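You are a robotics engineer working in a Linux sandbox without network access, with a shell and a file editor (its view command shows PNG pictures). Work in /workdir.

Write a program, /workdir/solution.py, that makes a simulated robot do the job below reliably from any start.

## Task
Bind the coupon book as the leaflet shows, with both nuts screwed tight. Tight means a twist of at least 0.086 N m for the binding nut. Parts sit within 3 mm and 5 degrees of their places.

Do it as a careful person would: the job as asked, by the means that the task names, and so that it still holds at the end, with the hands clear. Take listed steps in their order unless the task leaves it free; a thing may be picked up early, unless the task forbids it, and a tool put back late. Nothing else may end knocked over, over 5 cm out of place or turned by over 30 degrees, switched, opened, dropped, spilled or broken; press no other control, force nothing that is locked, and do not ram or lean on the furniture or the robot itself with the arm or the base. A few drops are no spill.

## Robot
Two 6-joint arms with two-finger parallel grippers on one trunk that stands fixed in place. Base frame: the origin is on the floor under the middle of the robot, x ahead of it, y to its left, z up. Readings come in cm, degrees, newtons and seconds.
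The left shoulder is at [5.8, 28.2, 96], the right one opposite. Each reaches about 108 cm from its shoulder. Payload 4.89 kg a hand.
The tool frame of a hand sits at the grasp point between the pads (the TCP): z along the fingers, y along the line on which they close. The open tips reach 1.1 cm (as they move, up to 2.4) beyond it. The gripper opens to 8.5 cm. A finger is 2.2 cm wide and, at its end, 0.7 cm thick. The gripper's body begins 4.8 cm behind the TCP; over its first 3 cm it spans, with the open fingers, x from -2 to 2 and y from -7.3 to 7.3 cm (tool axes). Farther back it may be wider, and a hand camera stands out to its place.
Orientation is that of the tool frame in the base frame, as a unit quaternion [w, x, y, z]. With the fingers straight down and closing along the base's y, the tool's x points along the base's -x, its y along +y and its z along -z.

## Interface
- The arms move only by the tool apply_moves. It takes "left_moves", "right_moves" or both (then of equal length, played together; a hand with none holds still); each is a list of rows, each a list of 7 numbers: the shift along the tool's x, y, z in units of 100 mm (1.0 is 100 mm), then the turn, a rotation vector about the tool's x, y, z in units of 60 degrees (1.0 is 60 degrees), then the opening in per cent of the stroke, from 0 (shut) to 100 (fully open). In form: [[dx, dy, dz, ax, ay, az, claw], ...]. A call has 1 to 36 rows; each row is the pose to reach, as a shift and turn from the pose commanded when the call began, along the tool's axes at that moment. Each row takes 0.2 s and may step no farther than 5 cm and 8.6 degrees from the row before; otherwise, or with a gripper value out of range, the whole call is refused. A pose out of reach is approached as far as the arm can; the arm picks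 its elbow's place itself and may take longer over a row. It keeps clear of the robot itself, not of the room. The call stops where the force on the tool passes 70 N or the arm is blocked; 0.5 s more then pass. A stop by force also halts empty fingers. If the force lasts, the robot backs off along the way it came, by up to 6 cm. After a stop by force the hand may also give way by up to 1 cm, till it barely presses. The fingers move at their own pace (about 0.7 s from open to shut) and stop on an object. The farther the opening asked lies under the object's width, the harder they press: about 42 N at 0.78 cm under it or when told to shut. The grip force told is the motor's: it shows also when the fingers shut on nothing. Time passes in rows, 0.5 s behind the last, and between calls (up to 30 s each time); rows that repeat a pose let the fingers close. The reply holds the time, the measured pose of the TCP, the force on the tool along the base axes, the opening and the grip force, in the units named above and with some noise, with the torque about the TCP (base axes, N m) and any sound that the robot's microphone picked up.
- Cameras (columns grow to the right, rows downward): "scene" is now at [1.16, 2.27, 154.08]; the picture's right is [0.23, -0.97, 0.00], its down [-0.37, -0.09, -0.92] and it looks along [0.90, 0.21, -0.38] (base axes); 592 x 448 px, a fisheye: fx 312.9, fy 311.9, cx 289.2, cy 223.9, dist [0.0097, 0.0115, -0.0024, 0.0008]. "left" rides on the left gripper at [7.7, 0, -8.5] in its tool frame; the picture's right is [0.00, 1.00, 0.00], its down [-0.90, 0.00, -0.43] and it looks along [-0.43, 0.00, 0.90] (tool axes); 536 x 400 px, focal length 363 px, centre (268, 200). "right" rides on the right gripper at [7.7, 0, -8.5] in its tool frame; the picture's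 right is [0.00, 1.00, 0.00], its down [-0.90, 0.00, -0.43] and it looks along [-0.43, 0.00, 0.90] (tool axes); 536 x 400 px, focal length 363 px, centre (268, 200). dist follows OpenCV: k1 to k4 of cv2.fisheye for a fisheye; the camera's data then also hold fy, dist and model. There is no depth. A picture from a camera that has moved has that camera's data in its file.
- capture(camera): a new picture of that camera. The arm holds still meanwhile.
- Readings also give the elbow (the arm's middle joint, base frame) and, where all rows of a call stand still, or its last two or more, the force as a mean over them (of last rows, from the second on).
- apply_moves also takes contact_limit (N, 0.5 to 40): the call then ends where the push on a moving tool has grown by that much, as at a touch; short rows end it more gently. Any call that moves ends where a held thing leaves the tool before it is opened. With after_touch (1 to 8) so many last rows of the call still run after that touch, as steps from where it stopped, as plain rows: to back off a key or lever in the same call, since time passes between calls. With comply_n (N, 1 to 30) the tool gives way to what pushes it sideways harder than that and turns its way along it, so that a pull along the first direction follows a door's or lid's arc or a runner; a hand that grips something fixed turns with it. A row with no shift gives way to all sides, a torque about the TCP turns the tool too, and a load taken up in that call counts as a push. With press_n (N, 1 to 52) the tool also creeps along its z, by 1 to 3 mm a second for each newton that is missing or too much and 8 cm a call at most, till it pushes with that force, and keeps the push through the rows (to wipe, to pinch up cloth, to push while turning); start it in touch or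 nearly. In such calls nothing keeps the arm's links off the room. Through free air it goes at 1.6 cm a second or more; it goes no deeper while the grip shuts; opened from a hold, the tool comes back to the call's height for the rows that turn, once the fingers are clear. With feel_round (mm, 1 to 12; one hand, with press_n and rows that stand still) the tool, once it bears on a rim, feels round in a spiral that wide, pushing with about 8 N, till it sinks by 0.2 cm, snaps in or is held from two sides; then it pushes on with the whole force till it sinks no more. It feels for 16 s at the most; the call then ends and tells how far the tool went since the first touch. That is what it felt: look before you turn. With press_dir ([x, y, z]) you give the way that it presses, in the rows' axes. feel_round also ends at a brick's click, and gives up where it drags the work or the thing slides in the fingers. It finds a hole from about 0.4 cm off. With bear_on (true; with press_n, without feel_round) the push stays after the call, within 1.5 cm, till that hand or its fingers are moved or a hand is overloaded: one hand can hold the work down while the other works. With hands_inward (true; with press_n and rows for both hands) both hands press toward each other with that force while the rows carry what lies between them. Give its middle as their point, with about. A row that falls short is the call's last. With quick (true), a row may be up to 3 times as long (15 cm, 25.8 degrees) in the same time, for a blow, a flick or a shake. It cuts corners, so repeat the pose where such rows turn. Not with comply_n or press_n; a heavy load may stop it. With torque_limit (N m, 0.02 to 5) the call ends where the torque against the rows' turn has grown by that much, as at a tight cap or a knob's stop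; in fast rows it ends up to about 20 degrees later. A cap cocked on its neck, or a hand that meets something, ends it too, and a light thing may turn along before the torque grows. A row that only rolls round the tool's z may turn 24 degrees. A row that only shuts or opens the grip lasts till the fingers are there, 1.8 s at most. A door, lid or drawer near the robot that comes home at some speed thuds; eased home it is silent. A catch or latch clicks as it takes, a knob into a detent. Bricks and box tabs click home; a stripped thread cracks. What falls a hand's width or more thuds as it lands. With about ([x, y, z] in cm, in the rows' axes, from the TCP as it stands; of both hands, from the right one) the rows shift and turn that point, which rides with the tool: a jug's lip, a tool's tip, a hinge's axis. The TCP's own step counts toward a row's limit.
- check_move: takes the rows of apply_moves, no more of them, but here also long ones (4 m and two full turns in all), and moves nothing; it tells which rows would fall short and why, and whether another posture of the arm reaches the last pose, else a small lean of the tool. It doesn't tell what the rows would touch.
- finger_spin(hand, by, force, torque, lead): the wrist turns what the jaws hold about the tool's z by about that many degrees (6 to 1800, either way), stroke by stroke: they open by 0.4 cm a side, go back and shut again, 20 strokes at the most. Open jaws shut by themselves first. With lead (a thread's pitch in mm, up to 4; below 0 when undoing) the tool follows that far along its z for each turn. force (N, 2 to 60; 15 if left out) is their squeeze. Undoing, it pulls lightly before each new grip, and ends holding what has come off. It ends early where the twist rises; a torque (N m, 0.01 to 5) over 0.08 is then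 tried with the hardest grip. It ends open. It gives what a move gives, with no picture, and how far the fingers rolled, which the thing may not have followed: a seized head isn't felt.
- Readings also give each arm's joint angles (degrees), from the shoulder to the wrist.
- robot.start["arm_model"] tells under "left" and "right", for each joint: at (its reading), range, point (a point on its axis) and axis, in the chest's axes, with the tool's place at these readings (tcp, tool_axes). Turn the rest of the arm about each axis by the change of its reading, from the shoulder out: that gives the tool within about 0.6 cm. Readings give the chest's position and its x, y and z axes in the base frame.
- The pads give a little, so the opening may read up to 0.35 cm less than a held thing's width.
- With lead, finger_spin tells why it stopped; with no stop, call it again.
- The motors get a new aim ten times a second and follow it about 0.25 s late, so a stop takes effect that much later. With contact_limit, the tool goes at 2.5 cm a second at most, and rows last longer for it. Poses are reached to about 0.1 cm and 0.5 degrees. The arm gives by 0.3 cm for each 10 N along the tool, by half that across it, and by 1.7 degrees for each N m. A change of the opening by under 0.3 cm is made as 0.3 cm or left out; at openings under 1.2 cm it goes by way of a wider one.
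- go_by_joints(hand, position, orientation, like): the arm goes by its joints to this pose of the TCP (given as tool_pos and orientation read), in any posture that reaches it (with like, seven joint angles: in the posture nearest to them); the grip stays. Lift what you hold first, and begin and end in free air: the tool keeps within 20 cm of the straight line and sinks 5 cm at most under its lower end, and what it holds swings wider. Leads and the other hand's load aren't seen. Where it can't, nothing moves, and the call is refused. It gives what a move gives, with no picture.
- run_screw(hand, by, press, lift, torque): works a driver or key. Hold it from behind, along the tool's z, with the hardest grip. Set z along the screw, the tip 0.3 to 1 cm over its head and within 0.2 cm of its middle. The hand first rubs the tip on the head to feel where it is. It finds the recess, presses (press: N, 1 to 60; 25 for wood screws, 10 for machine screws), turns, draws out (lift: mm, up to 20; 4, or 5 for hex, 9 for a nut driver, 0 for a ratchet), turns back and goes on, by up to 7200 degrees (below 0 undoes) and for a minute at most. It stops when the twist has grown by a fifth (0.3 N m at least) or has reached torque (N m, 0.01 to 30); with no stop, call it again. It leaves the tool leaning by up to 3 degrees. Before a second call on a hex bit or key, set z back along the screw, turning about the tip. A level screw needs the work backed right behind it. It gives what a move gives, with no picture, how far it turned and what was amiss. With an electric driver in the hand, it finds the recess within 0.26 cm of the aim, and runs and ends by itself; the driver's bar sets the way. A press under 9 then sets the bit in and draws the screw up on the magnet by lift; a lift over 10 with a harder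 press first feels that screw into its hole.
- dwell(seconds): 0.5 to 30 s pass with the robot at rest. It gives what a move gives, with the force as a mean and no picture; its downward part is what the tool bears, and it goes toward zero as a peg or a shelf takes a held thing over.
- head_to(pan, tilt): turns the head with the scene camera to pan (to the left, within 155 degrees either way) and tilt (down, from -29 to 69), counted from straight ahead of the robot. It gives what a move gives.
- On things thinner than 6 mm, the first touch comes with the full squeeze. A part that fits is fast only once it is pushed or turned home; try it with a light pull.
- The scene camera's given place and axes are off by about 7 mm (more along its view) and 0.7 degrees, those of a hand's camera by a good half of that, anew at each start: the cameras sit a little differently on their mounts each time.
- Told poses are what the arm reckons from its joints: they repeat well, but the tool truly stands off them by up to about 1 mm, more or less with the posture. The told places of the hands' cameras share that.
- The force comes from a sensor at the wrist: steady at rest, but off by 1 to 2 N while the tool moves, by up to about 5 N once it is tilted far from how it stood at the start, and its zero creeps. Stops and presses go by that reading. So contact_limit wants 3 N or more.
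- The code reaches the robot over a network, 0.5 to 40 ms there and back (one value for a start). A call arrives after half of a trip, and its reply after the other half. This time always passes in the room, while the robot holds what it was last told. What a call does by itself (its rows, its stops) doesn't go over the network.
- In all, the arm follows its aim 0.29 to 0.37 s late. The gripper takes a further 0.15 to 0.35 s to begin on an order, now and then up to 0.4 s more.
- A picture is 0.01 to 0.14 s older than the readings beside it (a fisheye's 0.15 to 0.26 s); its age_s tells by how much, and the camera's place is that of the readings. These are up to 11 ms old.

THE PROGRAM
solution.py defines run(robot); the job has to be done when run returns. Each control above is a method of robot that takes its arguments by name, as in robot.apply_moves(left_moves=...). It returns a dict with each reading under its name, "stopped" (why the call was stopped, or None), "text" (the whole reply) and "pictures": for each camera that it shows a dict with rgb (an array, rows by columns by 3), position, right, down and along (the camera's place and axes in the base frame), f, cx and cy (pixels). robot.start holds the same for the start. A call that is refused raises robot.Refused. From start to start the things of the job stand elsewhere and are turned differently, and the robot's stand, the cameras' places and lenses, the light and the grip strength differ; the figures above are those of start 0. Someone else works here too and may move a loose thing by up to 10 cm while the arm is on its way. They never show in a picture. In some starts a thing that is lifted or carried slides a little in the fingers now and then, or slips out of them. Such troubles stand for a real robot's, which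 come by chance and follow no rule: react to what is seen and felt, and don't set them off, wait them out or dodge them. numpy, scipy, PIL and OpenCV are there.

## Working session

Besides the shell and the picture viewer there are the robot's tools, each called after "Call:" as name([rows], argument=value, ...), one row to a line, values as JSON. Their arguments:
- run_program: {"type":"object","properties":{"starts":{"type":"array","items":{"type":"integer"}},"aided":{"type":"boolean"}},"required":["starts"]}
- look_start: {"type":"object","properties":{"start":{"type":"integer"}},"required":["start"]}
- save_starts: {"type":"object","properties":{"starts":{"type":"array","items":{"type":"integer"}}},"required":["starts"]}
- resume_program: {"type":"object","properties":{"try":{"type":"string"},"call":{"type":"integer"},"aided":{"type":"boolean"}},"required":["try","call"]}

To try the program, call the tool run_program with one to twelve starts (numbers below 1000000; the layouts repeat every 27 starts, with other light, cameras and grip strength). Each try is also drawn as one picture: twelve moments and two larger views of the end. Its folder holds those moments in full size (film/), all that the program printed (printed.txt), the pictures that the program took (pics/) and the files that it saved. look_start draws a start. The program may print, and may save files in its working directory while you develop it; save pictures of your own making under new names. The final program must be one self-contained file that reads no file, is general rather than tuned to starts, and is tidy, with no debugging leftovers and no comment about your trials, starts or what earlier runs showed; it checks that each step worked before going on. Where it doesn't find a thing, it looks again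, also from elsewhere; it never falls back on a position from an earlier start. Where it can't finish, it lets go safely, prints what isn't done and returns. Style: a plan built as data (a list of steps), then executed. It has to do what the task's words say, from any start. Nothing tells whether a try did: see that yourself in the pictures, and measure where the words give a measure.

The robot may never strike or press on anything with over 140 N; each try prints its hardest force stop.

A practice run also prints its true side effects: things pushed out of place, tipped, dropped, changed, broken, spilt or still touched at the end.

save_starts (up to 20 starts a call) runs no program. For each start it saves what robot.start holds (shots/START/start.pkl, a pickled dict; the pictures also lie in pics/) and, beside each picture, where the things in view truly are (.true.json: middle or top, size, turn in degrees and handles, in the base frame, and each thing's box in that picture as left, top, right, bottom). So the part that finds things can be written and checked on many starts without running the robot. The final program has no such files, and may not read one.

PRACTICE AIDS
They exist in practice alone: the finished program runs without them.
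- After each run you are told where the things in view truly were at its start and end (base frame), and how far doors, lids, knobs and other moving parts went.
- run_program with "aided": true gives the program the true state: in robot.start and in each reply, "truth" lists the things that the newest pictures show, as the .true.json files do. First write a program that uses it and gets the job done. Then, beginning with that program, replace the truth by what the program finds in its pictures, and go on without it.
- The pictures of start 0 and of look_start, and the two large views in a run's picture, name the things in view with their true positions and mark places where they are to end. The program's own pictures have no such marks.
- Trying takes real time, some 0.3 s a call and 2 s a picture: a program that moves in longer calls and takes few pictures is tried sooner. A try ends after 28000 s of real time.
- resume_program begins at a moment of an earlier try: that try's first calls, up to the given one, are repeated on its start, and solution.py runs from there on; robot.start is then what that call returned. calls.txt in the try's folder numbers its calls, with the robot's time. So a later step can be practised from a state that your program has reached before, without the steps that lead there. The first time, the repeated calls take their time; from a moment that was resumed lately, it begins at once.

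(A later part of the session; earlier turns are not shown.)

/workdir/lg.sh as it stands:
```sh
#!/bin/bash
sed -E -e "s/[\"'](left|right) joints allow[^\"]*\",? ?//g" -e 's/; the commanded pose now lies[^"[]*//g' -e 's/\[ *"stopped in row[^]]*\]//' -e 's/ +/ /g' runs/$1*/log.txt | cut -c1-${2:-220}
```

```bash
cd /workdir && cat src/c_bench.py
```

```text
# ---------------------------------------------------------------- the work place

DESK_HEIGHT = 74.5
REST_HEIGHT = 0.9


@dataclass
class Roof:
    """The top of an obstacle: a rectangle in the xy plane of a pose, grown by a radius."""
    pose: np.ndarray
    low: tuple = (0.0, 0.0)
    high: tuple = (0.0, 0.0)
    radius: float = 0.0

    def headroom(self, points, margin):
        heights = (points - self.pose[:3, 3]) @ self.pose[:3, 2] / self.pose[2, 2]
        local = ((points - heights[:, None] * UP - self.pose[:3, 3]) @ self.pose[:3, :3])[:, :2]
        outside = np.linalg.norm(local - np.clip(local, self.low, self.high), axis=1)
        return heights[outside < self.radius + margin].min(initial=99.0)


def headroom(points, roofs, margin=0.25):
    """How far the points can sink before one of them meets something."""
    return min(roof.headroom(points, margin) for roof in roofs)


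def roofs_of(plate, pose):
    roofs = [Roof(pose, (-plate.fore, -plate.half), (plate.spine, plate.half))]
    if plate.tab is not None:
        roofs.append(Roof(pose, (-plate.fore - 0.8, plate.tab - 1.5), (0.0, plate.tab + 1.5)))
    return roofs


class Bench:
    """The two arms and all that is known of the things before them."""

    def __init__(self, robot):
        self.arms = [Arm(robot, "left"), Arm(robot, "right")]
        self.active = None
        self.level = DESK_HEIGHT
        self.wall = np.inf
        self.board = None
        self.fixtures = [Roof(shift(z=self.level), radius=np.inf)]
        self.book = None
        self.top = BACK
        self.loose = {}
        self.nuts = []
        self.capped = set()
        self.tight = {}
        self.home = None
        self.failed = []

    def stacked(self):
        return LAYERS[:LAYERS.index(self.top) + 1]

    def bare_posts(self):
        return [post for post in (0, 1) if post not in self.capped]

    def roofs(self, but=None):
        """All obstacles, but for one loose thing; BACK stands for the whole book."""
        roofs = list(self.fixtures)
        if but is not BACK:
            roofs += [Roof(shift(*tip), radius=POST_RADIUS) for tip in carry(self.book, TIPS)]
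            roofs += [Roof(self.book @ shift(*TIPS[post] + NUT_HEIGHT * UP), radius=NUT_RADIUS) for post in self.capped]
            for plate in self.stacked():
                roofs += roofs_of(plate, self.book @ seat_of(plate))
        for plate, pose in self.loose.items():
            roofs += roofs_of(plate, pose) if plate is not but else []
        return roofs + [Roof(shift(*nut.middle + UP * (0.6 if nut.upright else 1.0)), radius=NUT_RADIUS + 0.1)
                        for nut in self.nuts if nut is not but]

    def yellow_shapes(self):
        """Point sets round all that has the hue of brass and is no loose nut."""
        yellow, front = (self.loose.get(plate, self.book @ seat_of(plate)) for plate in (YELLOW, FRONT))
        shapes = [carry(yellow, YELLOW.outline if YELLOW in self.loose else YELLOW.outline[4:])]
        shapes += [carry(front, heart + 1.1 * circle(8)) for heart in HEARTS]
        return shapes + [carry(self.book, Nut.corners + TIPS[post] + 0.3 * UP) for post in self.capped]

    def use(self, arm):
        """Take the other arm out of the way."""
        if self.active not in (None, arm):
            self.park(self.active)
        self.active = arm
        return arm

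    def park(self, arm):
        self.travel(arm, shift(55, 42 * arm.side, self.level + 23) @ tool_turn(90 * arm.side))

    def raised(self, arm, pose):
        """The pose, lifted if need be till the hand and its load clear all that lies on the bench."""
        points = finger_points(arm.opening)
        points = np.vstack([points, points * [1, -1, 1]] + ([carry(arm.load[1], arm.load[0].corners)] if arm.load else []))
        return shift(z=max(self.level + 4.0 - carry(pose, points)[:, 2].min(), 0.0)) @ pose

    def travel(self, arm, goal):
        """Up, across and down; the hand turns only where it has room before the leaflet."""
        way = [self.raised(arm, arm.aim), self.raised(arm, goal)]
        if np.abs(tool_angles(goal) - tool_angles(arm.aim))[0] > 20:
            way[1:1] = [shift(x=min(self.wall - 13 - pose[0, 3], 0.0)) @ pose for pose in way]
        self.go(arm, *way, goal, step=2.5 if arm.load else 4.5)

    def go(self, arm, *goals, **options):
        stopped = arm.move(*goals, **options)
        self.check_load(arm)
        if stopped:
            raise Trouble(f"the {arm.name} hand was stopped on its way")

    def check_load(self, arm):
        if arm.load and not arm.holds():
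            self.lose_load(arm)

    def lose_load(self, arm):
        thing, held = arm.load
        arm.load = None
        if thing in self.loose:
            self.loose[thing] = levelled(arm.pose @ held, self.level + thing.thick)
        else:
            thing.pose = shift(*arm.pose[:2, 3], self.level)
        raise Trouble(f"the {thing.name} slipped out of the fingers")

    def look_from(self, arm, orientation, point, seen_at):
        """A picture with the point near seen_at (right, down, along), as far as reach and room allow."""
        pose = self.raised(arm, arm.drawn_in(arm.aimed(orientation, point, seen_at)))
        while headroom(carry(pose, hand_points(arm.asked)), self.fixtures) < 1.0:
            pose = shift(x=-0.5) @ pose
        self.travel(self.use(arm), pose)
        return arm.look()

    def look_at(self, arm, point, distance):
        """A picture of the point from about this far, with the camera looking nearly straight down."""
        arm.asked = STROKE
        return self.look_from(arm, tool_turn(90 * arm.side, 20), point, (0.0, -0.12 * distance, distance))

    def nearest_arm(self, point):
        """The arm at work if it is well placed to look at the point, else the better placed one."""
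        return min(self.arms, key=lambda arm: np.linalg.norm(point - arm.shoulder) - 6 * (arm is self.active))


# ---------------------------------------------------------------- finding things

def sweep(bench):
    """Pictures of the whole desk from above, by arm."""
    views = {}
    for arm in bench.arms:
        views[arm] = [bench.look_at(arm, np.array([82.0, y, bench.level]), 38.0)
                      for y in np.array([38.0, 23.0, 8.0]) * arm.side - 9.0]
    return views


def all_of(views):
    return sum(views.values(), [])


def spot(plate, views, guesses_in, least=0.85):
    """The best fit of a plate that lies level anywhere in the views, or None."""
    fits = [best_fit(plate, [view], [guess], (5.0, 5.0, 0.5, 1.5, 1.5, 30.0), least)
            for view in views for guess in guesses_in(view)]
    return max(filter(None, fits), key=lambda found: found.matched, default=None)


def spot_loose(bench, plate, views):
    return spot(plate, views, lambda view: plate.guesses(view, bench.level + 0.9))


def top_guesses(bench, view):
    """Where the top layer of the book may lie in the picture."""
    z = bench.level + BACK.thick + seat_of(bench.top)[2, 3]
    if bench.top is BAR:
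        return [shift(z=BAR.thick) @ guess for guess in BESIDE_BAR.guesses(view, z - BAR.thick)]
    return bench.top.guesses(view, z)


def calibrate(bench, arm, plate, pose):
    """Find how the hand's camera really sits, from four pictures of a card and a touch on it."""
    side, edges = arm.side, []
    arm.asked = STROKE
    for yaw, tilt, seen_at in ((90 * side, 15, (-7 * side, -4, 27)), (-90 * side, 0, (0, -2, 19)),
                               (0, 0, (0, -2.5, 17)), (90 * side, 25, (0, -2, 19))):
        view = bench.look_from(arm, tool_turn(yaw, tilt), carry(pose, plate.middle), seen_at)
        found = best_fit(plate, [view], [pose])
        if found is None:
            raise Trouble(f"the {plate.name} is no longer where it was seen")
        edges += found.edges

    def misses(trial, touched=None):
        card = pose @ from_six(trial[6:])
        for each in edges:
            each.view.set_mount(from_six(trial[:6]))
        height = [] if touched is None else [100 * carry(inverse(card), touched)[2]]
        return np.concatenate([each.misses(card) for each in edges] + [height])

    doubt = np.array([0.3, 0.3, 0.3, 0.4, 0.4, 0.4, 5.0, 5.0, 1.0, 0.5, 0.5, 30.0])
    solved = settle(misses, np.zeros(12), doubt, 3.0)
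    if np.median(np.abs(misses(solved))) > 0.6:
        raise Trouble(f"the {plate.name} moved while it was being measured")
    touched = touch(bench, arm, carry(pose @ from_six(solved[6:]), plate.middle * [1, 1, 0]))
    solved = settle(lambda trial: misses(trial, touched), solved, doubt, 30.0)
    arm.mount, arm.calibrated = from_six(solved[:6]), True


def touch(bench, arm, point):
    """Where the shut fingers meet the surface that is expected at the point."""
    arm.asked = 1.5
    onto = shift(*point + tip_reach(1.5) * UP) @ tool_turn(90 * arm.side)
    bench.travel(arm, shift(z=0.9) @ onto)
    if not arm.feel(shift(z=-0.6) @ onto, force=3.0, step=0.1):
        raise Trouble("the fingers found nothing to touch")
    return carry(arm.pose, (0, 0, tip_reach(arm.opening)))


def note_plates(bench, views):
    for plate in LAYERS[len(bench.stacked()):]:
        found = spot_loose(bench, plate, views)
        if found:
            bench.loose[plate] = found.pose


def nut_spots(bench, view):
    spots = brass_spots(view, bench.level + NUT_HEIGHT / 2, bench.yellow_shapes())
    return [spot for spot in spots if spot[0] < bench.wall and abs(spot[1] - bench.board[1, 3]) < BOARD.half + 8]


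def note_nuts(bench, views):
    spots = [spot for view in views for spot in nut_spots(bench, view)]
    bench.nuts = []
    while spots:
        near = np.linalg.norm(np.array(spots) - spots[0], axis=1) < 1.4
        bench.nuts.append(Nut(shift(*np.array(spots)[near].mean(axis=0))))
        spots = list(np.array(spots)[~near])


def note_fixtures(bench, views, middle):
    """The table, the board on it, the rests under the raised cards and the leaflet behind."""
    board = fit(BOARD, views, shift(*middle[:2], bench.level), LYING, (1.5,) + WIDE)
    bench.board = board.pose
    table = bench.level - BOARD.thick * (board.quality > 0.4)
    bench.fixtures = [Roof(shift(z=table), radius=np.inf)] + roofs_of(BOARD, bench.board)
    for plate, pose in bench.loose.items():
        if pose[2, 3] - plate.thick > bench.level + REST_HEIGHT / 2:
            under = levelled(pose, bench.level + REST_HEIGHT)
            bench.fixtures += [Roof(under, (-4.1, y - 0.4), (0.2, y + 0.4)) for y in (-4.0, 4.0)]
    white = np.vstack([view.on_plane(np.argwhere((np.abs(view.hue).max(axis=2) < 0.08) & (view.light > 4.6)
                                                 & (view.free > 0))[:, ::-1], table) for view in views])
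    across, along = carry(inverse(bench.board), white).T[:2]
    behind = white[(across > BOARD.spine) & (np.abs(along) < 20), 0]
    bench.wall = np.percentile(behind, 1) if len(behind) > 300 else bench.board[0, 3] + BOARD.spine + 4.0
    bench.fixtures.append(Roof(shift(bench.wall, 0, table) @ turn(y=-75), (0.0, -99.0), (40.0, 99.0)))


def survey(bench):
    """Find every part, and the true seats of both hand cameras."""
    for arm in bench.arms:
        bench.park(arm)
    views = sweep(bench)
    for arm in bench.arms[::-1]:
        if not arm.calibrated:
            cards = [(plate, spot_loose(bench, plate, views[arm])) for plate in LAYERS[1:-1]]
            cards = [(plate, found.pose) for plate, found in cards if found]
            if not cards:
                raise Trouble(f"the {arm.name} hand's camera sees no card")
            calibrate(bench, arm, *min(cards, key=lambda card: np.linalg.norm(card[1][:3, 3] - arm.shoulder)))
        for view in views[arm]:
            view.set_mount(arm.mount)
    views = all_of(views)
    note_book(bench, views)
    middle = carry(bench.book, BACK.middle)
    find_book(bench)
    bench.level = bench.book[2, 3] - BACK.thick
    note_plates(bench, views)
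    note_fixtures(bench, views, middle)
    note_nuts(bench, views)


def note_book(bench, views):
    found = spot(bench.top, views, lambda view: top_guesses(bench, view), 0.85 if bench.top is BACK else 0.6)
    if found is None:
        raise Trouble("the book is not in sight")
    bench.book = levelled(found.pose, found.pose[2, 3]) @ inverse(seat_of(bench.top))


def measure_book(bench, view, posts, anywhere=False):
    """Put the book where its top layer and the ends of these posts show; False if they don't."""
    top, seat = bench.top, seat_of(bench.top)
    for guess in [bench.book @ seat] + (top_guesses(bench, view) if anywhere else []):
        found = best_fit(top, [view], [guess], (5.0, 5.0, 0.2, 0.3, 0.3, 30.0), least=0.6)
        if found:
            rough = levelled(found.pose, found.pose[2, 3]) @ inverse(seat)
            book = fit_posts(view, rough, posts)
            if book is None and top is BACK:
                book = fit_posts(view, rough @ shift(BACK.spine - BACK.fore) @ turn(z=180))
            if book is not None:
                bench.book = book
                return True
    return False


def find_book(bench, arm=None):
    """Look for the book where it was, then from higher up, then all over the desk."""
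    for distance in (19.0, 32.0, 21.0, None, 19.0):
        middle = carry(bench.book, BACK.middle)
        if distance is None:
            note_book(bench, all_of(sweep(bench)))
            continue
        view = bench.look_at(arm or bench.nearest_arm(middle), middle, distance)
        posts = (0, 1) if distance < 25 and bench.top is not BAR else ()
        if measure_book(bench, view, posts, anywhere=True) and distance < 25:
            return view
    raise Trouble("the book is not in sight")


def see_plate(bench, plate, view):
    """Update the place of a loose plate from one picture; False if it doesn't show there."""
    believed = bench.loose[plate]
    found = best_fit(plate, [view], [believed], least=0.9)
    if found is None:
        level = plate.guesses(view, bench.level + plate.thick + 0.5)
        leaning = [guess @ lean for guess in level[:2] for lean in (turn(x=9), turn(x=-9), turn(y=15), turn(y=-15))]
        found = best_fit(plate, [view], level + leaning, least=0.8)
    if found:
        bench.loose[plate] = found.pose
    return found is not None


def find_plate(bench, plate):
    """Look for a loose plate where it was, then from higher up, then all over the desk."""
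    for distance in (20.0, 32.0, None, 20.0):
        if distance is None:
            note_plates(bench, all_of(sweep(bench)))
        elif plate in bench.loose:
            middle = carry(bench.loose[plate], plate.middle)
            if see_plate(bench, plate, bench.look_at(bench.nearest_arm(middle), middle, distance)):
                return
    raise Trouble(f"the {plate.name} is not in sight")
```

```bash
cd /workdir && cat src/d_stack.py
```

```text
# ---------------------------------------------------------------- stacking the plates

GAP = 0.55
PINCH = 0.5


@dataclass
class Grip:
    """A way to take a plate by its long edges: the tool's pose in the plate's frame."""
    arm: Arm
    tool: np.ndarray
    width: float
    style: tuple
    grounded: bool


def grip_pose(plate, end, tilt, offset, roll, depth):
    """The camera is toward that end; the fingers are offset the other way and reach depth under the top face."""
    width = plate.spine + plate.fore_at(-end * offset)
    lean, sunk = np.radians(max(abs(tilt), 0.1)), max(depth - plate.thick / 2, 0.05)
    behind, ahead = sunk * np.tan(lean), min(sunk / np.tan(lean), 2.2 / np.cos(lean) - sunk * np.tan(lean))
    way = 1 if tilt >= 0 else -1
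    middle = shift(plate.spine - width / 2, 0.0, -plate.thick / 2) @ turn(y=roll)
    corner = shift(0.0, -end * (offset + way * (ahead - behind) / 2), -sunk) @ turn(x=end * tilt)
    return middle @ corner @ tool_turn(-90 * end) @ shift(1.1 * way, 0, -tip_reach(width)), width


def hand_room(tool, width, roofs):
    """The headroom of the hand as it shuts on, or lets go of, a thing of this width."""
    return headroom(carry(tool, np.vstack([hand_points(width), hand_points(width + 2 * GAP)])), roofs)


def seat_for(bench, plate, held, arm):
    """Where the plate is to go; the bar fits either way round."""
    seats = [bench.book @ seat_of(plate) @ turn(z=yaw) for yaw in ((0, 180) if plate is BAR else (0,))]
    return min(seats, key=lambda seat: abs(tool_angles(seat @ inverse(held))[0] - 90 * arm.side))


def grips_on(bench, plate, pose, roll):
    """The grips with this roll that have room where the plate lies, as (cost, style, tool, width, grounded)."""
    roofs = bench.roofs(but=plate)
    for end, tilt, offset in product((1, -1), (15, 0, 25, 35, -10, 45), (1.8, 0.0, 3.0, -1.2, 4.5, -3.0)):
        if plate.tab is not None and 1.0 < abs(-end * offset - plate.tab) < 2.9:
            continue
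        full = plate.thick + (0.6 if plate is not BAR else -0.12)
        tool, width = grip_pose(plate, end, tilt, offset, roll, full)
        room = hand_room(pose @ tool, width, roofs)
        depth = full + min(room, 0.0)
        bite = depth - width / 2 * np.sin(np.radians(abs(roll)))
        if bite > min(plate.thick - 0.12, 0.4):
            cost = 4 * (full - bite) + 0.03 * abs(tilt - (15 if room > -0.4 else 0)) + 0.25 * abs(offset - 1.8)
            yield cost, (plate, end, tilt, offset, roll), *grip_pose(plate, end, tilt, offset, roll, depth), room < 0


def choose_grip(bench, plate, pose, goal=None):
    """The best grip that works both where the plate lies and at its goal (if none is given, on the posts)."""
    options, roofs = [], bench.roofs(but=plate)
    for roll in (0, 6, -6, 12, -12, 20, -20):
        for (cost, style, tool, width, grounded), arm in product(grips_on(bench, plate, pose, roll), bench.arms):
            take = pose @ tool
            give = (seat_for(bench, plate, inverse(tool), arm) if goal is None else goal) @ tool
            if arm.reaches(take) and arm.reaches(give) and hand_room(give, width, roofs) > -0.95:
                spare = FULL_STRETCH - max(arm.stretch(take), arm.stretch(give))
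                cost += (0.4 * max(3 - spare, 0) + 0.002 * abs(tool_angles(give)[0] - 90 * arm.side)
                         + 0.02 * abs(pose[1, 3] - arm.shoulder[1]) + 0.6 * bench.failed.count(style))
                options.append((cost, Grip(arm, tool, width, style, grounded)))
        if options:
            return min(options, key=lambda option: option[0])[1]
    return None


def see_load(bench, arm, view):
    """Tell from the picture how the held plate sits in the fingers now."""
    plate, held = arm.load
    swung = [turn(y=angle) @ held for angle in (0, 7, -7, 15, -15)]
    slid = [shift(x, 0, z) @ held for x, z in ((0, 0.6), (1.0, 0), (-1.0, 0))]
    found = best_fit(plate, [view], [view.tool @ guess for guess in swung + slid], least=0.7)
    if found is None:
        arm.follow([arm.aim] * 2)
        bench.check_load(arm)
        raise Trouble(f"the {plate.name} is not held as it should be")
    arm.load = (plate, inverse(view.tool) @ found.pose)
    return view


def close_on(bench, arm, tool, width, grounded, name):
    """Sink the open fingers round a thing and pinch it."""
    arm.asked = width + 2 * GAP
    bench.go(arm, shift(z=1.6) @ tool, settle=3)
    arm.feel(shift(z=-0.4 * grounded) @ tool, step=0.2 if grounded else 0.4)
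    if arm.pose[2, 3] > tool[2, 3] + 0.4:
        raise Trouble(f"the fingers met something beside the {name}")
    arm.set_fingers(width - PINCH)
    if not arm.holds() or abs(arm.opening - width) > 0.4:
        raise Trouble(f"the fingers missed the {name}")


def pick_plate(bench, plate):
    """Take a loose plate by its long edges and lift it; returns the arm that has it."""
    for _ in range(4):
        grip = choose_grip(bench, plate, bench.loose[plate]) if plate in bench.loose else None
        if grip is None:
            find_plate(bench, plate)
            continue
        arm, believed = bench.use(grip.arm), bench.loose[plate]
        arm.asked = grip.width + 3.0
        bench.travel(arm, shift(z=6.0) @ believed @ grip.tool)
        if not see_plate(bench, plate, arm.look()):
            find_plate(bench, plate)
        elif np.abs(carry(bench.loose[plate], HOLES) - carry(believed, HOLES)).max() < 0.3:
            break
    else:
        raise Trouble(f"no hand can get at the {plate.name}")
    bench.failed.append(grip.style)
    close_on(bench, arm, bench.loose[plate] @ grip.tool, grip.width, grip.grounded, plate.name)
    arm.load = (plate, inverse(arm.pose) @ bench.loose[plate])
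    bench.go(arm, bench.raised(arm, arm.aim), step=1.2)
    see_load(bench, arm, arm.look())
    bench.failed.remove(grip.style)
    return arm


def let_go(bench, arm):
    arm.load = None
    arm.set_fingers(arm.opening + 2 * GAP)
    bench.go(arm, shift(z=1.0) @ arm.aim, step=0.5, settle=0)
    bench.go(arm, bench.raised(arm, shift(z=4.0) @ arm.aim), step=1.5)


def set_down(bench, arm, pose):
    """Lower the load at the pose till it or the fingers touch, and let go of it."""
    tool = pose @ inverse(arm.load[1])
    bench.travel(arm, shift(z=1.5) @ tool)
    arm.feel(shift(z=-0.3) @ tool, force=3.0, step=0.2)
    let_go(bench, arm)


def align(bench, arm, height):
    """Bring the holes of the held plate over the posts, its underside this far above their ends."""
    plate, held = arm.load
    seat = seat_for(bench, plate, held, arm)
    wanted = placed(seat, carry(bench.book, (0, 0, POST_HEIGHT + height + plate.thick)))
    for _ in range(4):
        bench.go(arm, wanted @ inverse(held), step=1.0)
        view = see_load(bench, arm, arm.look())
        held = arm.load[1]
        if np.linalg.norm(carry(inverse(wanted) @ arm.pose @ held, HOLES)[:, :2] - HOLES[:, :2], axis=1).max() < 0.06:
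            break
    return view


def posts_below(bench, view):
    """Whether the post nearer to the camera shows where it should."""
    return find_tip(view, min(carry(bench.book, TIPS), key=lambda tip: np.linalg.norm(tip - view.pose[:3, 3]))) is not None


def thread(bench, arm):
    """Lower the held plate over both posts and let it go just above the stack."""
    plate, held = arm.load
    tool = seat_for(bench, plate, held, arm) @ inverse(held)
    aside = np.sign(tool[:3, 1] @ bench.book[:3, 0]) * (7.2 if plate is not BAR else 4.5)
    view = bench.look_from(arm, tool, carry(bench.book, 2 * UP), (aside, -3.7, 19.5))
    if not measure_book(bench, see_load(bench, arm, view), (0, 1)):
        raise Trouble("the posts are not where they were")
    bench.go(arm, shift(z=POST_HEIGHT + 1.5 + plate.thick - seat_of(plate)[2, 3])
             @ seat_for(bench, plate, held, arm) @ inverse(arm.load[1]), step=2.0, settle=0)
    if not posts_below(bench, align(bench, arm, 0.3)):
        raise Trouble("the posts are not under the holes")
    before = arm.load[1]
    blocked = arm.feel(shift(z=-0.8) @ arm.aim, force=3.0, step=0.15)
    bench.check_load(arm)
    see_load(bench, arm, arm.look())
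    held = arm.load[1]
    if blocked or np.abs(carry(held, HOLES) - carry(before, HOLES)).max() > 0.25:
        raise Trouble(f"the {plate.name} caught on a post")
    tool = seat_for(bench, plate, held, arm) @ inverse(held)
    tool = shift(z=max(0.1, 0.12 - hand_room(tool, arm.opening, bench.roofs(but=plate)))) @ tool
    arm.feel(tool, force=3.0, step=0.2)
    let_go(bench, arm)


def is_seated(bench, plate, view):
    """Whether the picture shows the plate lying in its place on the posts."""
    seat = bench.book @ seat_of(plate)
    found = best_fit(plate, [view], [seat], (5.0, 5.0, 1.0, 3.0, 3.0, 30.0), least=0.8)
    if found is None:
        return False
    book = fit_posts(view, levelled(found.pose, bench.book[2, 3]))
    if book is None:
        return False
    bench.book = book
    return np.abs(carry(inverse(book @ seat_of(plate)) @ found.pose, HOLES) - HOLES).max() < 0.25


def stack_plate(bench, plate):
    """Put one plate on the posts and see that it lies there."""
    arm = pick_plate(bench, plate)
    thread(bench, arm)
    bench.loose[plate] = bench.book @ seat_of(plate)
    if not is_seated(bench, plate, bench.look_at(arm, carry(bench.book, BACK.middle), 19.0)):
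        raise Trouble(f"the {plate.name} does not lie on the posts")
    del bench.loose[plate]
    bench.top = plate


def slide_book(bench, goal):
    """Take the whole book by its long edges and slide it over the board."""
    grip = choose_grip(bench, BACK, bench.book, goal)
    if grip is None:
        raise Trouble("no hand can slide the book")
    arm, believed = grip.arm, bench.book
    find_book(bench, arm)
    if np.abs(bench.book - believed).max() > 0.5:
        raise Trouble("the book has been moved")
    bench.failed.append(grip.style)
    arm.asked = grip.width + 2 * GAP
    bench.travel(arm, shift(z=4.0) @ bench.book @ grip.tool)
    close_on(bench, arm, bench.book @ grip.tool, grip.width, grip.grounded, "book")
    held = inverse(arm.pose) @ bench.book
    bench.go(arm, shift(z=0.1) @ arm.aim, shift(z=0.1) @ goal @ inverse(held), step=0.4)
    bench.book = levelled(arm.pose @ held, bench.book[2, 3])
    let_go(bench, arm)
    find_book(bench, arm)
    bench.failed.remove(grip.style)
```

```bash
cd /workdir && cat src/e_nuts.py src/z_plan.py
```

```text
# ---------------------------------------------------------------- fetching a nut

NUT_BITE = 0.2
TILTS = (-28.0, 50.0)


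def see_nut(bench, arm, nut, others):
    """Measure a nut from three sides; False if there is none about that place."""
    arm.asked, outlines = STROKE, []
    for yaw, tilt in ((90 * arm.side, 22), (90 * arm.side, -5), (0, -5)):
        view = bench.look_from(arm, tool_turn(yaw, tilt), nut.middle, (0.0, -1.0, 16.5))
        spots = brass_spots(view, nut.middle[2], others)
        spot = min(spots, key=lambda spot: np.linalg.norm(spot - nut.middle), default=None)
        if spot is None or np.linalg.norm(spot - nut.middle) > (1.6 if outlines else 3.0):
            return False
        if not outlines:
            nut.pose = shift(*spot)
        outlines.append((view, brass_outline(view, spot)))
    pose = shape_nut(outlines, nut.middle)
    if pose is not None:
        nut.pose = pose
    return pose is not None


def find_nut(bench, goal):
    """The loose nut nearest to the goal, freshly measured; looks round about it, then all over the desk."""
    for search in (False, False, True, False, True, False):
        if search or not bench.nuts:
            note_nuts(bench, all_of(sweep(bench)))
        if not bench.nuts:
            continue
        nut = min(bench.nuts, key=lambda nut: np.linalg.norm(nut.middle - goal) + 20 * bench.failed.count(nut))
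        arm = bench.nearest_arm(nut.middle)
        if see_nut(bench, arm, nut, bench.yellow_shapes()):
            return nut
        bench.nuts.remove(nut)
        for spot in nut_spots(bench, bench.look_at(arm, nut.middle, 30.0)):
            if all(np.linalg.norm(spot - other.middle) > 1.5 for other in bench.nuts):
                bench.nuts.append(Nut(shift(*spot)))
    raise Trouble("no loose nut is in sight")


def nut_grip(bench, nut, yaw, tilt, bite):
    """The tool pose that takes the nut with the tips as near to bite past its middle as there is room for."""
    roofs = bench.roofs(but=nut)
    for depth in np.arange(bite, -0.05, -0.1):
        tool = shift(*nut.middle) @ tool_turn(yaw, tilt) @ shift(z=depth - tip_reach(2 * NUT_RADIUS))
        if hand_room(tool, 2 * NUT_RADIUS, roofs) > 0.08:
            return tool, bite - depth
    return None, bite


def straight_grip(bench, arm, nut):
    """A tool pose along the axis of an upright nut, or None."""
    options = []
    for yaw in range(-120, 121, 15) if nut.upright else ():
        tool, short = nut_grip(bench, nut, yaw, 0.0, NUT_BITE)
        if tool is not None and arm.reaches(tool):
            room = headroom(carry(tool, hand_points(2 * NUT_RADIUS + 3 * GAP)), bench.roofs(but=nut), 0.6)
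            options.append((5 * short + (room < 0) + 0.002 * abs(yaw) + bench.failed.count((nut, yaw)), yaw, tool))
    if not options:
        return None
    _, yaw, tool = min(options, key=lambda option: option[0])
    bench.failed.append((nut, yaw))
    return tool


def righting_grip(bench, nut):
    """An arm, its tool pose on the nut, and the tilt at which it holds the nut most nearly upright."""
    axis, options = nut.pose[:3, 2], []
    heading = np.degrees(np.arctan2(axis[1], axis[0]))
    yaws = (heading, heading - 180 * np.sign(heading)) if 1 < slope_of(nut.pose) < 179 else range(-120, 121, 30)
    for arm, yaw, tilt in product(bench.arms, yaws, (0, -10, -20, -28, 15, 30, 45)):
        tool, short = nut_grip(bench, nut, yaw, tilt, 0.45)
        if tool is not None and arm.reaches(tool):
            lean = np.degrees(np.arctan2(*carry(turn(z=-yaw), axis)[[0, 2]]))
            lean = lean if abs(lean) < 179 else np.copysign(180, tilt - 10)
            then = np.clip(tilt - lean, *TILTS)
            cost = (0.06 * abs(tilt - lean - then) + 0.01 * abs(tilt) + 4 * short + 0.002 * abs(yaw)
                    + 0.4 * max(arm.stretch(tool) + 3 - FULL_STRETCH, 0) + 0.02 * abs(nut.middle[1] - arm.shoulder[1])
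                    + bench.failed.count((nut, arm, tilt)))
            options.append((cost, arm, tool, tilt, then))
    if not options:
        bench.failed.append(nut)
        raise Trouble("no hand can get at the nut")
    _, arm, tool, tilt, then = min(options, key=lambda option: option[0])
    bench.failed.append((nut, arm, tilt))
    return arm, tool, then


def pick_nut(bench, arm, nut, tool):
    """Look at the nut once more from just above, then take it and lift it."""
    bench.use(arm).asked = 5.0
    bench.travel(arm, shift(z=4.5) @ tool)
    view = arm.look()
    outline = brass_outline(view, nut.middle)
    pose, miss = fit_nut([(view, outline)], shift(*nut.middle) @ placed(nut.pose, np.zeros(3)), (1.0, 1.0, 1.0, 0.01, 0.01))
    seen = view.on_plane(view.project(pose[:3, 3]), nut.middle[2])
    if len(outline) < 18 or miss > 0.07 or np.linalg.norm(seen - nut.middle) > 0.5:
        raise Trouble("the nut is no longer where it was")
    tool = shift(*(seen - nut.middle) / 2) @ tool
    nut.pose = shift(*(seen - nut.middle) / 2) @ nut.pose
    close_on(bench, arm, tool, 2 * NUT_RADIUS, False, nut.name)
    arm.load = (nut, shift(y=-(inverse(arm.pose) @ nut.pose)[1, 3]) @ inverse(arm.pose) @ nut.pose)
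    arm.set_fingers(0.0)
    bench.go(arm, bench.raised(arm, arm.aim), step=1.2)


def free_place(bench, nut, near, usable):
    """The usable place on the board nearest to a point that has room all round a nut."""
    places = carry(bench.board, box_points(np.arange(-11, 12, 2.0), np.arange(-31, 32, 2.0), (NUT_HEIGHT / 2,)))
    around, roofs = np.vstack([radius * circle(16) for radius in (0.8, 1.6, 2.4, 3.2)]), bench.roofs(but=nut)
    for place in places[np.linalg.norm(places - near, axis=1).argsort()]:
        if headroom(place + around - 0.4 * UP, roofs) > 0 and usable(place):
            return place
    raise Trouble("there is no room to set the nut down")


def stand_up(bench, nut, worker):
    """Set a nut that leans, lies or is out of the worker's reach upright in a free place."""
    arm, tool, tilt = righting_grip(bench, nut)
    held = inverse(tool) @ nut.pose

    def tools_at(place):
        tools = [tool_turn(yaw, tilt) for yaw in sorted((0, 90, -90), key=lambda yaw: abs(yaw - tool_angles(tool)[0]))]
        tools = [placed(each, place + 0.4 * UP - carry(each, held[:3, 3])) for each in tools]
        return [each for each in tools
                if arm.reaches(each, 1.0) and hand_room(shift(z=0.6) @ each, 2 * NUT_RADIUS, bench.roofs(but=nut)) > 0]

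    place = free_place(bench, nut, nut.middle,
                       lambda place: worker.reaches(shift(*place + 2 * UP) @ tool_turn(0), 3.0) and tools_at(place))
    pick_nut(bench, arm, nut, tool)
    set_down(bench, arm, shift(z=-0.4) @ tools_at(place)[0] @ arm.load[1])
    nut.pose = shift(*place)


def fetch_nut(bench, arm, goal):
    """Get a nut into this hand, upright and in line with the fingers."""
    for _ in range(5):
        nut = find_nut(bench, goal)
        tool = straight_grip(bench, arm, nut)
        if tool is not None:
            return pick_nut(bench, arm, nut, tool)
        stand_up(bench, nut, arm)
        goal = nut.middle
    raise Trouble("the nut would not stand upright")


# ---------------------------------------------------------------- screwing

PITCH = 0.08
SWING = 115.0
PRESS = 10.0
TWIST = 0.135


def over_post(book, post):
    return shift(*carry(book, TIPS[post]) + 3.0 * UP) @ tool_turn(0)


def choose_post(bench):
    """The post to do next and the arm for it; slides the book nearer if no arm reaches that far."""
    def pairs(book):
        return [(arm.stretch(over_post(book, post)), post, arm)
                for post in (0, 1) if post not in bench.tight for arm in bench.arms]

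    def best(book):
        return min(pairs(book), key=lambda pair: pair[0])

    if best(bench.book)[0] > FULL_STRETCH - 0.2:
        rim, roofs = BACK.points - (BACK.thick - 0.15) * UP, bench.roofs(but=BACK)
        for way in sorted(box_points(np.arange(0, -15, -0.5), np.arange(-6, 6.1, 1.0), (0,)), key=np.linalg.norm):
            if best(shift(*way) @ bench.book)[0] < FULL_STRETCH - 0.7 and all(
                    headroom(carry(bench.book, rim) + way * share, roofs, 0.4) > 0 for share in (0.25, 0.5, 0.75, 1.0)):
                slide_book(bench, shift(*way) @ bench.book)
                break
        if best(bench.book)[0] > FULL_STRETCH:
            raise Trouble("the post is out of reach")
    return best(bench.book)[1:]


def nut_slide(view, arm):
    """How far the held nut shows from where it was taken, across the camera's line of sight."""
    pose = view.tool @ arm.load[1]
    outline = brass_outline(view, pose[:3, 3])
    centre = view.project(pose[:3, 3])
    ends = outline[np.abs(outline[:, 0] - centre[0]) < 0.55 * view.scale_at(pose[:3, 3])]
    ends = ends[ends[:, 1] < centre[1]]
    return np.median(outline_misses(view, ends, pose)) if len(ends) > 2 else np.inf


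def set_on_post(bench, arm, post):
    """Lower the held nut onto the post's end."""
    nut, held = arm.load
    view = bench.look_from(arm, tool_turn(np.clip(yaw_of(bench.book) + 90 * np.sign(TIPS[post, 1]), -130, 130), 20),
                           carry(bench.book, TIPS[post]), (0.0, -1.6, 17.0))
    if abs(nut_slide(view, arm)) > 0.2:
        raise Trouble("the nut has slid in the fingers")
    if not measure_book(bench, view, (post,)):
        raise Trouble("the post is not where it was")
    middle = carry(bench.book, TIPS[post]) + NUT_HEIGHT / 2 * UP
    tool = placed(tool_turn(SWING), middle - carry(tool_turn(SWING), held[:3, 3]))
    bench.travel(arm, shift(z=0.6) @ tool)
    touched = arm.feel(shift(z=-0.4) @ tool, force=3.0, step=0.1)
    bench.check_load(arm)
    if not touched or abs(arm.pose[2, 3] - tool[2, 3]) > 0.35:
        raise Trouble("the nut did not come down on the post")
    arm.load = None
    bench.nuts.remove(nut)
    bench.capped.add(post)


def ease_off(bench, arm):
    """Open the fingers and take the push off."""
    arm.set_fingers(2 * (NUT_RADIUS + GAP))
    arm.follow([shift(z=1.1) @ arm.aim] * 2)
    arm.aim = arm.pose


def grip_anew(bench, arm, post, height):
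    """Take the nut, whose underside is this far above the bar, at the start of a stroke; returns the idle twist."""
    under = carry(bench.book @ seat_of(BAR), HOLES[post]) + height * UP
    tool = shift(*under + (NUT_HEIGHT / 2 - NUT_BITE + 0.05 + tip_reach(2 * NUT_RADIUS)) * UP) @ tool_turn(SWING)
    arm.roll(tool_angles(arm.aim)[0] - SWING, settle=0)
    bench.go(arm, tool, step=0.5, contact_limit=8.0)
    idle = arm.moment[2]
    arm.set_fingers(0.0)
    if abs(arm.opening - 2 * NUT_RADIUS) > 0.25:
        raise Trouble("the nut is not on the post")
    return (idle + arm.moment[2]) / 2


def press(arm):
    """Bear down on the nut: that keeps the loose book from turning with it."""
    arm.follow([arm.aim] * 5, press_n=PRESS)


def run_down(bench, arm, post, height):
    """Turn the gripped nut, stroke by stroke, till it bears on the bar."""
    for _ in range(int(height / PITCH * 360 / (2 * SWING)) + 5):
        press(arm)
        stopped = arm.roll(2 * SWING, step=12.0, press_n=PRESS, torque_limit=0.08)
        height = max(height - PITCH * (SWING - tool_angles(arm.pose)[0]) / 360, 0.0)
        ease_off(bench, arm)
        if stopped and height < 0.15:
            return
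        grip_anew(bench, arm, post, height)
    raise Trouble("the nut does not take the thread")


def tighten(bench, arm, post):
    """Turn on in small steps till the wrist feels the twist; returns that twist."""
    bar = carry(bench.book @ seat_of(BAR), HOLES[post])[2]
    for _ in range(4):
        idle = grip_anew(bench, arm, post, 0.0)
        press(arm)
        twists = [0.0, 0.0]
        while np.mean(twists[-2:]) < TWIST and len(twists) < 25 and arm.pose[2, 3] - tip_reach(arm.opening) > bar + 0.15:
            arm.roll(5.0, settle=2, press_n=PRESS)
            twists.append(arm.moment[2] - idle)
        clear = arm.pose[2, 3] - tip_reach(arm.opening) > bar + 0.1
        ease_off(bench, arm)
        if clear and np.mean(twists[-2:]) >= TWIST:
            return np.mean(twists[-2:])
    raise Trouble("the nut does not get tight")


def nut_height(bench, arm, post):
    """How far above the bar the nut on this post sits, by pictures; None if there is no nut."""
    find_book(bench, arm)
    seat = carry(bench.book @ seat_of(BAR), HOLES[post]) + NUT_HEIGHT / 2 * UP
    nut = Nut(shift(*seat + 0.2 * UP))
    bench.capped.discard(post)
    if not see_nut(bench, arm, nut, bench.yellow_shapes()) or np.linalg.norm((nut.middle - seat)[:2]) > 0.5:
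        return None
    bench.capped.add(post)
    return nut.middle[2] - seat[2]


def bind_post(bench):
    """Put a nut on one post and screw it tight."""
    bench.home = bench.book if bench.home is None else bench.home
    post, arm = choose_post(bench)
    height = nut_height(bench, arm, post) if post in bench.capped else None
    if height is None:
        fetch_nut(bench, arm, carry(bench.book, TIPS[post]))
        set_on_post(bench, arm, post)
        height = POST_HEIGHT - seat_of(BAR)[2, 3]
    else:
        arm.asked = 2 * (NUT_RADIUS + GAP)
        bench.travel(arm, shift(z=1.0) @ over_post(bench.book, post) @ turn(z=-SWING))
        grip_anew(bench, arm, post, max(height, 0.0))
    run_down(bench, arm, post, max(height, 0.0))
    twist = tighten(bench, arm, post)
    height = nut_height(bench, arm, post)
    if height is None or height > 0.25:
        raise Trouble("the nut does not sit on the bar")
    bench.tight[post] = twist
    print(f"nut tight with {twist:.2f} N m")


# ---------------------------------------------------------------- the plan

@dataclass
class Step:
    what: str
    action: object
    arguments: tuple = ()
    tries: int = 6


PLAN = [Step("find the parts", survey, tries=3),
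        *[Step(f"put the {plate.name} on the posts", stack_plate, (plate,)) for plate in LAYERS[1:]],
        Step("screw the first nut tight", bind_post),
        Step("screw the second nut tight", bind_post)]


def make_safe(bench):
    """Put back what a hand holds, and lift the hand clear."""
    arm = bench.active
    try:
        if arm and arm.load:
            bench.go(arm, bench.raised(arm, arm.aim), step=1.0)
            thing = arm.load[0]
            set_down(bench, arm, bench.loose[thing] if thing in bench.loose else thing.pose)
    except Trouble:
        pass
    if arm:
        let_go(bench, arm)


def run(robot):
    bench = Bench(robot)
    for number, step in enumerate(PLAN):
        for _ in range(step.tries):
            try:
                step.action(bench, *step.arguments)
                break
            except Trouble as trouble:
                print(f"{step.what}: {trouble}")
                make_safe(bench)
        else:
            print("Not done: " + "; ".join(left.what for left in PLAN[number:]))
            break
    for arm in bench.arms:
        bench.park(arm)
```

```bash
cd /workdir && ls runs/ && ./lg.sh 017 170 | awk '$1>=170 && $1<=490' | grep -v "^.* see_load" | cut -c1-150 | head -230
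```

```text
002_start1
004_start0
005_start1
006_start1
007_start4
008_start0
008_start10
008_start15
008_start5
008_start7
009_start0
009_start10
009_start12
009_start15
009_start18
009_start2
009_start20
009_start21
009_start26
009_start5
009_start7
009_start9
010_start4
011_start4
012_start4
013_start4
014_start4
015_start4
016_start4
017_start3
171 posts_below False
171 PRINT put the binding bar on the posts: the posts are not under the holes
174 reply apply_moves 285.1 stopped in row 10 (right hand): the force on the tool changed by as much as was asked; the commanded pose now []
180 choose_grip binding bar ('right', (-1, 15, 1.8, 0), False)
183 see_plate binding bar True [ 89.06 -27.16 75.48 -0.11 -0.47 0.98]
186 close_on [ 0.05 -0.02 -0.05] 1.6 16.4 [ 0.2 -0.7 -0.8]
191 measure_book True [80.76 -4.9 74.85 0. 0. 0.03]
194 posts_below True
202 is_seated binding bar True [80.73 -4.91 74.85 -0. -0. 0.04]
202 choose_post 1 right
208 hole_seen False [ 0.02 -0.05 1. ]
208 hole_seen False [-0.01 0.05 -1. ]
208 hole_seen False [ 0.02 -0.05 1. ]
208 hole_seen False [-0.01 0.05 -1. ]
208 see_nut True right [ 90.75 -12.4 75.15] [-0. 0. 1.]
208 straight_grip right (array([ 90.75, -12.4 , 77.4 ]), array([0., 0., 0.]))
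213 close_on [-0.05 0.02 -0.02] 1.8 17.7 [-0.9 -0.5 -0.6]
217 nut_slide -0.042026565284155465
217 measure_book True [80.72 -4.94 74.99 0. 0. -0.09]
220 reply apply_moves 366.4 stopped in row 11 (right hand): the force on the tool changed by as much as was asked; the commanded pose now []
220 set_on_post [ 0.12 -0.02 2.6 ] 17.3
222 roll 230.0 False [80.82 -9.95 79.87] -115 [-0.4 -1.4 10.2] 0.0
227 grip_anew 0.45 [80.67 -9.96 80.31] 1.8 0.005
229 roll 230.0 False [80.8 -9.98 80.26] -115 [-1. -1.1 9.9] 0.04
234 grip_anew 0.4 [80.71 -9.99 80.3 ] 1.75 0.03
236 roll 230.0 False [80.78 -9.91 80.2 ] -115 [-0.3 -2.1 11.6] 0.03
241 grip_anew 0.35 [80.7 -9.94 80.28] 1.8 0.02
243 roll 230.0 False [80.81 -9.93 80.17] -115 [-1.6 -1.4 10.8] 0.01
248 grip_anew 0.3 [80.71 -9.96 80.21] 1.8 0.005
250 roll 230.0 False [80.78 -9.91 80.11] -115 [0. 0.5 9.4] 0.01
255 grip_anew 0.24 [ 80.74 -10.01 80.25] 1.8 -0.005
257 roll 230.0 False [80.78 -9.94 80.15] -115 [-1.4 -0.2 11.3] 0.0
262 grip_anew 0.19 [80.67 -9.98 80.15] 1.75 0.015
264 roll 230.0 False [80.86 -9.96 80.06] -115 [-1.6 -1.9 9.8] 0.02
269 grip_anew 0.14 [80.63 -9.97 80.09] 1.75 0.0
271 roll 230.0 False [80.79 -9.96 80. ] -115 [-1.3 -1.1 8.9] 0.01
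276 grip_anew 0.09 [80.74 -9.89 79.98] 1.8 0.005
278 reply apply_moves 501.0 stopped in row 17 (right hand): the torque grew by the amount asked; the commanded pose is now the measured on []
278 roll 230.0 True [80.81 -9.97 79.9 ] -64 [-1.7 -0.3 0.1] -0.07
283 grip_anew 0.0 [80.68 -9.97 79.88] 1.8 -0.005
285 roll 5.0 False [80.68 -9.97 79.88] 110 [-3.5 -1.5 10.4] 0.04
286 roll 5.0 False [80.68 -9.97 79.88] 105 [-3.7 -1.2 10.4] 0.07
287 roll 5.0 False [80.7 -9.97 79.88] 100 [-4.6 -1.5 9.4] 0.1
288 roll 5.0 False [80.69 -9.98 79.87] 95 [-3.4 -1.6 10.2] 0.11
289 roll 5.0 False [80.69 -9.98 79.86] 90 [-3.1 -2.3 9.7] 0.11
290 roll 5.0 False [80.68 -9.97 79.86] 85 [-3.3 -1.3 10.5] 0.1
291 roll 5.0 False [80.74 -9.9 79.85] 80 [-3.3 -2. 9.6] 0.13
292 roll 5.0 False [80.74 -9.89 79.85] 75 [-2.6 -1.3 9.9] 0.1
293 roll 5.0 False [80.76 -9.87 79.86] 70 [-4.1 -1.1 10.4] 0.17
298 measure_book True [81.04 -4.99 74.83 0. 0. -3.3 ]
304 hole_seen False [-0.02 0.01 1. ]
304 hole_seen False [ 0.03 -0.01 -1. ]
304 hole_seen False [-0.02 0.01 1. ]
304 hole_seen False [ 0.03 -0.01 -1. ]
304 see_nut True right [80.81 -9.96 77.39] [-0. -0. 1.]
304 nut_height -0.03681150943438638
304 PRINT nut tight with 0.14 N m
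304 choose_post 0 right
310 hole_seen False [0.09 0. 1. ]
310 hole_seen False [-0.02 0. -1. ]
310 hole_seen False [0.09 0. 1. ]
310 hole_seen False [-0.02 0. -1. ]
310 see_nut True right [68.7 0.22 75.1 ] [0. 0. 1.]
310 straight_grip right (array([68.7 , 0.22, 77.35]), array([0., 0., 0.]))
315 close_on [-0.01 -0.02 -0.01] 1.75 17.6 [-0.1 -0.6 -1. ]
319 nut_slide -0.06657489838230972
319 measure_book True [80.98 -4.93 74.89 -0. -0. -3.3 ]
321 reply apply_moves 572.0 stopped in row 12 (right hand): the force on the tool changed by as much as was asked; the commanded pose now []
321 set_on_post [-0. 0.06 2.65] 17.5
323 roll 230.0 False [81.28 0.06 79.77] -115 [-2.3 -2.2 9.4] 0.02
328 grip_anew 0.45 [81.29 0.12 80.28] 1.8 -0.005
330 roll 230.0 False [81.26 0.04 80.19] -115 [-2.8 -1.7 9.6] 0.02
335 grip_anew 0.4 [81.29 0.12 80.18] 1.8 -0.005
337 roll 230.0 False [81.28 0.07 80.13] -115 [-3.2 -2. 10. ] 0.01
342 grip_anew 0.35 [81.28 0.09 80.19] 1.75 0.005
344 roll 230.0 False [81.27 0.08 80.14] -115 [-2.9 -1.8 9.8] -0.01
349 grip_anew 0.3 [81.29 0.03 80.1 ] 1.8 0.0
351 roll 230.0 False [81.27 0.09 80.05] -115 [-3.7 -2.1 11.4] 0.02
356 grip_anew 0.24 [81.31 -0.01 80.07] 1.8 -0.01
358 roll 230.0 False [81.31 0.17 80.02] -115 [-3.1 0. 11.1] -0.02
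363 grip_anew 0.19 [81.24 0.06 80.05] 1.8 0.005
365 roll 230.0 False [81.25 0.11 79.99] -115 [-3.2 -2.1 10. ] 0.01
370 grip_anew 0.14 [81.26 -0.01 79.88] 1.8 0.005
372 roll 230.0 False [81.28 0.11 79.85] -115 [-2.6 0.1 9.2] 0.01
377 grip_anew 0.09 [81.3 0.06 79.89] 1.8 -0.01
379 reply apply_moves 709.1 stopped in row 17 (right hand): the torque grew by the amount asked; the commanded pose is now the measured on []
379 roll 230.0 True [81.24 0.14 79.84] -62 [-0.4 -0.6 0.7] -0.07
384 grip_anew 0.0 [81.32 0.07 79.78] 1.8 0.02
386 roll 5.0 False [81.32 0.07 79.77] 110 [-3.3 -1.8 9.6] 0.06
387 roll 5.0 False [81.32 0.07 79.77] 105 [-3.6 -2.5 9.5] 0.05
388 roll 5.0 False [81.32 0.07 79.77] 100 [-3.5 -2.1 9.8] 0.05
389 roll 5.0 False [81.32 0.07 79.77] 95 [-3.1 -2.5 10. ] 0.09
390 roll 5.0 False [81.31 0.07 79.77] 90 [-4.1 -2.4 10. ] 0.09
391 roll 5.0 False [81.31 0.08 79.77] 85 [-4.2 -2.6 9.5] 0.13
392 roll 5.0 False [81.31 0.1 79.77] 81 [-3.3 -1.9 9.7] 0.12
393 roll 5.0 False [81.35 0.14 79.77] 75 [-2.5 0.5 9.8] 0.14
394 roll 5.0 False [81.34 0.12 79.78] 70 [-3.8 -2.4 11.9] 0.09
395 roll 5.0 False [81.36 0.14 79.81] 65 [-2.1 -0.3 9.1] 0.0
396 roll 5.0 False [81.31 0.13 79.83] 60 [-2.5 0.1 8.5] 0.06
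397 roll 5.0 False [81.32 0.14 79.82] 55 [-2.5 0.5 9.4] 0.08
398 roll 5.0 False [81.33 0.13 79.81] 50 [-3.9 0.1 11.6] 0.04
399 roll 5.0 False [81.33 0.14 79.79] 46 [-2.8 0.4 9.4] 0.09
400 roll 5.0 False [81.32 0.13 79.78] 40 [-2.7 0.6 10.6] 0.08
401 roll 5.0 False [81.34 0.14 79.78] 36 [0.3 0.7 9. ] 0.11
402 roll 5.0 False [81.32 0.12 79.79] 30 [0.1 0.1 9.5] 0.19
403 roll 5.0 False [81.35 0.13 79.81] 25 [-0.3 -0.2 10.5] 0.07
404 roll 5.0 False [81.34 0.13 79.84] 20 [-0.4 -0.5 10.7] 0.07
405 roll 5.0 False [81.34 0.12 79.86] 15 [-0.6 0.1 11.1] 0.06
406 roll 5.0 False [81.31 0.11 79.86] 10 [ 0. -0.8 9.9] 0.08
407 roll 5.0 False [81.39 0.09 79.87] 5 [ 0.2 0.1 10.3] 0.08
408 roll 5.0 False [81.36 0.08 79.86] 0 [-0.6 -0.7 9.7] 0.09
413 grip_anew 0.0 [81.3 0. 79.87] 1.8 0.015
415 roll 5.0 False [81.32 -0.02 79.89] 110 [-3.4 -2.5 9.8] 0.11
416 roll 5.0 False [81.31 -0.04 79.9 ] 105 [-3.2 -2.7 10.1] 0.09
417 roll 5.0 False [81.31 -0.04 79.89] 100 [-4.1 -2.1 11. ] 0.1
418 roll 5.0 False [81.31 -0.04 79.88] 95 [-4. -4.5 10.5] 0.08
419 roll 5.0 False [81.29 -0. 79.87] 90 [-3.5 -1.6 10.4] 0.09
420 roll 5.0 False [81.3 0.01 79.84] 85 [-3.8 -1.9 10.2] 0.11
421 roll 5.0 False [81.26 0.04 79.82] 80 [-3.8 -1.9 10.1] 0.09
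422 roll 5.0 False [81.27 0.08 79.82] 75 [-3.2 -1.3 9.8] 0.12
423 roll 5.0 False [81.28 0.06 79.83] 70 [-2. 0.4 10.1] 0.09
424 roll 5.0 False [81.28 0.08 79.85] 65 [-3. -1.9 10.9] 0.1
425 roll 5.0 False [81.26 0.06 79.87] 60 [-2.6 0. 10. ] 0.11
426 roll 5.0 False [81.28 0.11 79.88] 55 [-2.3 0.4 9.6] 0.08
427 roll 5.0 False [81.26 0.08 79.87] 50 [-3.2 -0.1 10.4] 0.11
428 roll 5.0 False [81.25 0.07 79.85] 45 [-3.4 0.5 10. ] 0.09
429 roll 5.0 False [81.3 0.11 79.82] 40 [-2.2 -1. 9. ] 0.09
430 roll 5.0 False [81.31 0.11 79.81] 35 [-2.1 0.9 9.8] 0.11
431 roll 5.0 False [81.31 0.11 79.81] 30 [-2. 0. 9.9] 0.11
432 roll 5.0 False [81.33 0.11 79.83] 25 [-3.3 0.5 10.1] 0.09
433 roll 5.0 False [81.35 0.11 79.86] 20 [-2.1 0.6 9.7] 0.08
434 roll 5.0 False [81.35 0.11 79.89] 15 [-2.4 0.5 10.5] 0.08
435 roll 5.0 False [81.31 0.08 79.89] 10 [-0.3 -0.2 9.8] 0.08
436 roll 5.0 False [81.34 0.08 79.88] 5 [1.3 0.5 9. ] 0.1
437 roll 5.0 False [81.34 0.09 79.87] 0 [-4.1 -1.9 11.2] 0.05
442 grip_anew 0.0 [81.24 0.12 79.76] 1.85 0.02
444 roll 5.0 False [81.25 0.1 79.76] 110 [-3.5 -2.7 9.3] 0.12
445 roll 5.0 False [81.27 0.08 79.78] 105 [-3.5 -3.1 10.6] 0.09
446 roll 5.0 False [81.27 0.07 79.79] 100 [-4. -2.3 9.7] 0.06
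447 roll 5.0 False [81.27 0.08 79.8 ] 95 [-4. -2.3 9.6] 0.07
448 roll 5.0 False [81.27 0.08 79.8 ] 90 [-3.5 -1.8 9.4] 0.02
449 roll 5.0 False [81.27 0.11 79.81] 85 [-4.6 -3.1 11.1] 0.08
450 roll 5.0 False [81.3 0.15 79.81] 80 [-2.3 -2.1 9.8] 0.11
451 roll 5.0 False [81.31 0.14 79.82] 75 [-4. -2.7 11. ] 0.12
452 roll 5.0 False [81.32 0.16 79.82] 70 [-2.4 0.7 9.8] 0.13
453 roll 5.0 False [81.32 0.13 79.84] 65 [-1.2 -1.9 11.2] 0.11
454 roll 5.0 False [81.33 0.15 79.86] 60 [0.3 0.4 9.3] 0.12
455 roll 5.0 False [81.31 0.13 79.88] 55 [-0.3 0.5 8.5] 0.07
456 roll 5.0 False [81.34 0.14 79.87] 50 [0.5 0.3 9.1] 0.1
457 roll 5.0 False [81.32 0.12 79.86] 45 [-0.9 -1.9 10.9] 0.14
458 roll 5.0 False [81.34 0.12 79.84] 40 [-0.7 -2.3 11. ] 0.08
459 roll 5.0 False [81.36 0.12 79.81] 35 [-1.3 -2.8 11.9] 0.07
460 roll 5.0 False [81.38 0.12 79.81] 30 [ 0. -0.2 11.3] 0.11
461 roll 5.0 False [81.39 0.12 79.81] 25 [1.3 0.4 8.4] 0.11
462 roll 5.0 False [81.39 0.1 79.83] 20 [-0.9 -2.4 8.5] 0.11
463 roll 5.0 False [81.41 0.09 79.85] 15 [ 0.2 -1.9 10.7] 0.09
464 roll 5.0 False [81.38 0.09 79.88] 10 [-0.8 -2.2 11.1] 0.07
465 roll 5.0 False [81.41 0.08 79.89] 5 [ 2. -2.5 10.8] 0.05
466 roll 5.0 False [81.38 0.08 79.88] 0 [-0.6 -2.1 10.4] 0.09
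471 grip_anew 0.0 [81.28 0.11 79.82] 1.8 -0.005
473 roll 5.0 False [81.29 0.09 79.83] 110 [-4.1 -2. 10.1] 0.13
474 roll 5.0 False [81.28 0.08 79.86] 105 [-3.5 -2.7 10.1] 0.13
479 measure_book False [80.98 -4.93 74.89 -0. -0. -3.3 ]
481 measure_book True [81.05 -4.96 74.86 0. 0. -3.33]
483 measure_book True [81.2 -1.77 74.92 0. 0. -3.31]
485 see_nut False right [81.49 3.22 77.72] [0. 0. 1.]
485 nut_height None
485 PRINT screw the second nut tight: the nut does not sit on the bar
488 choose_post 0 left
```

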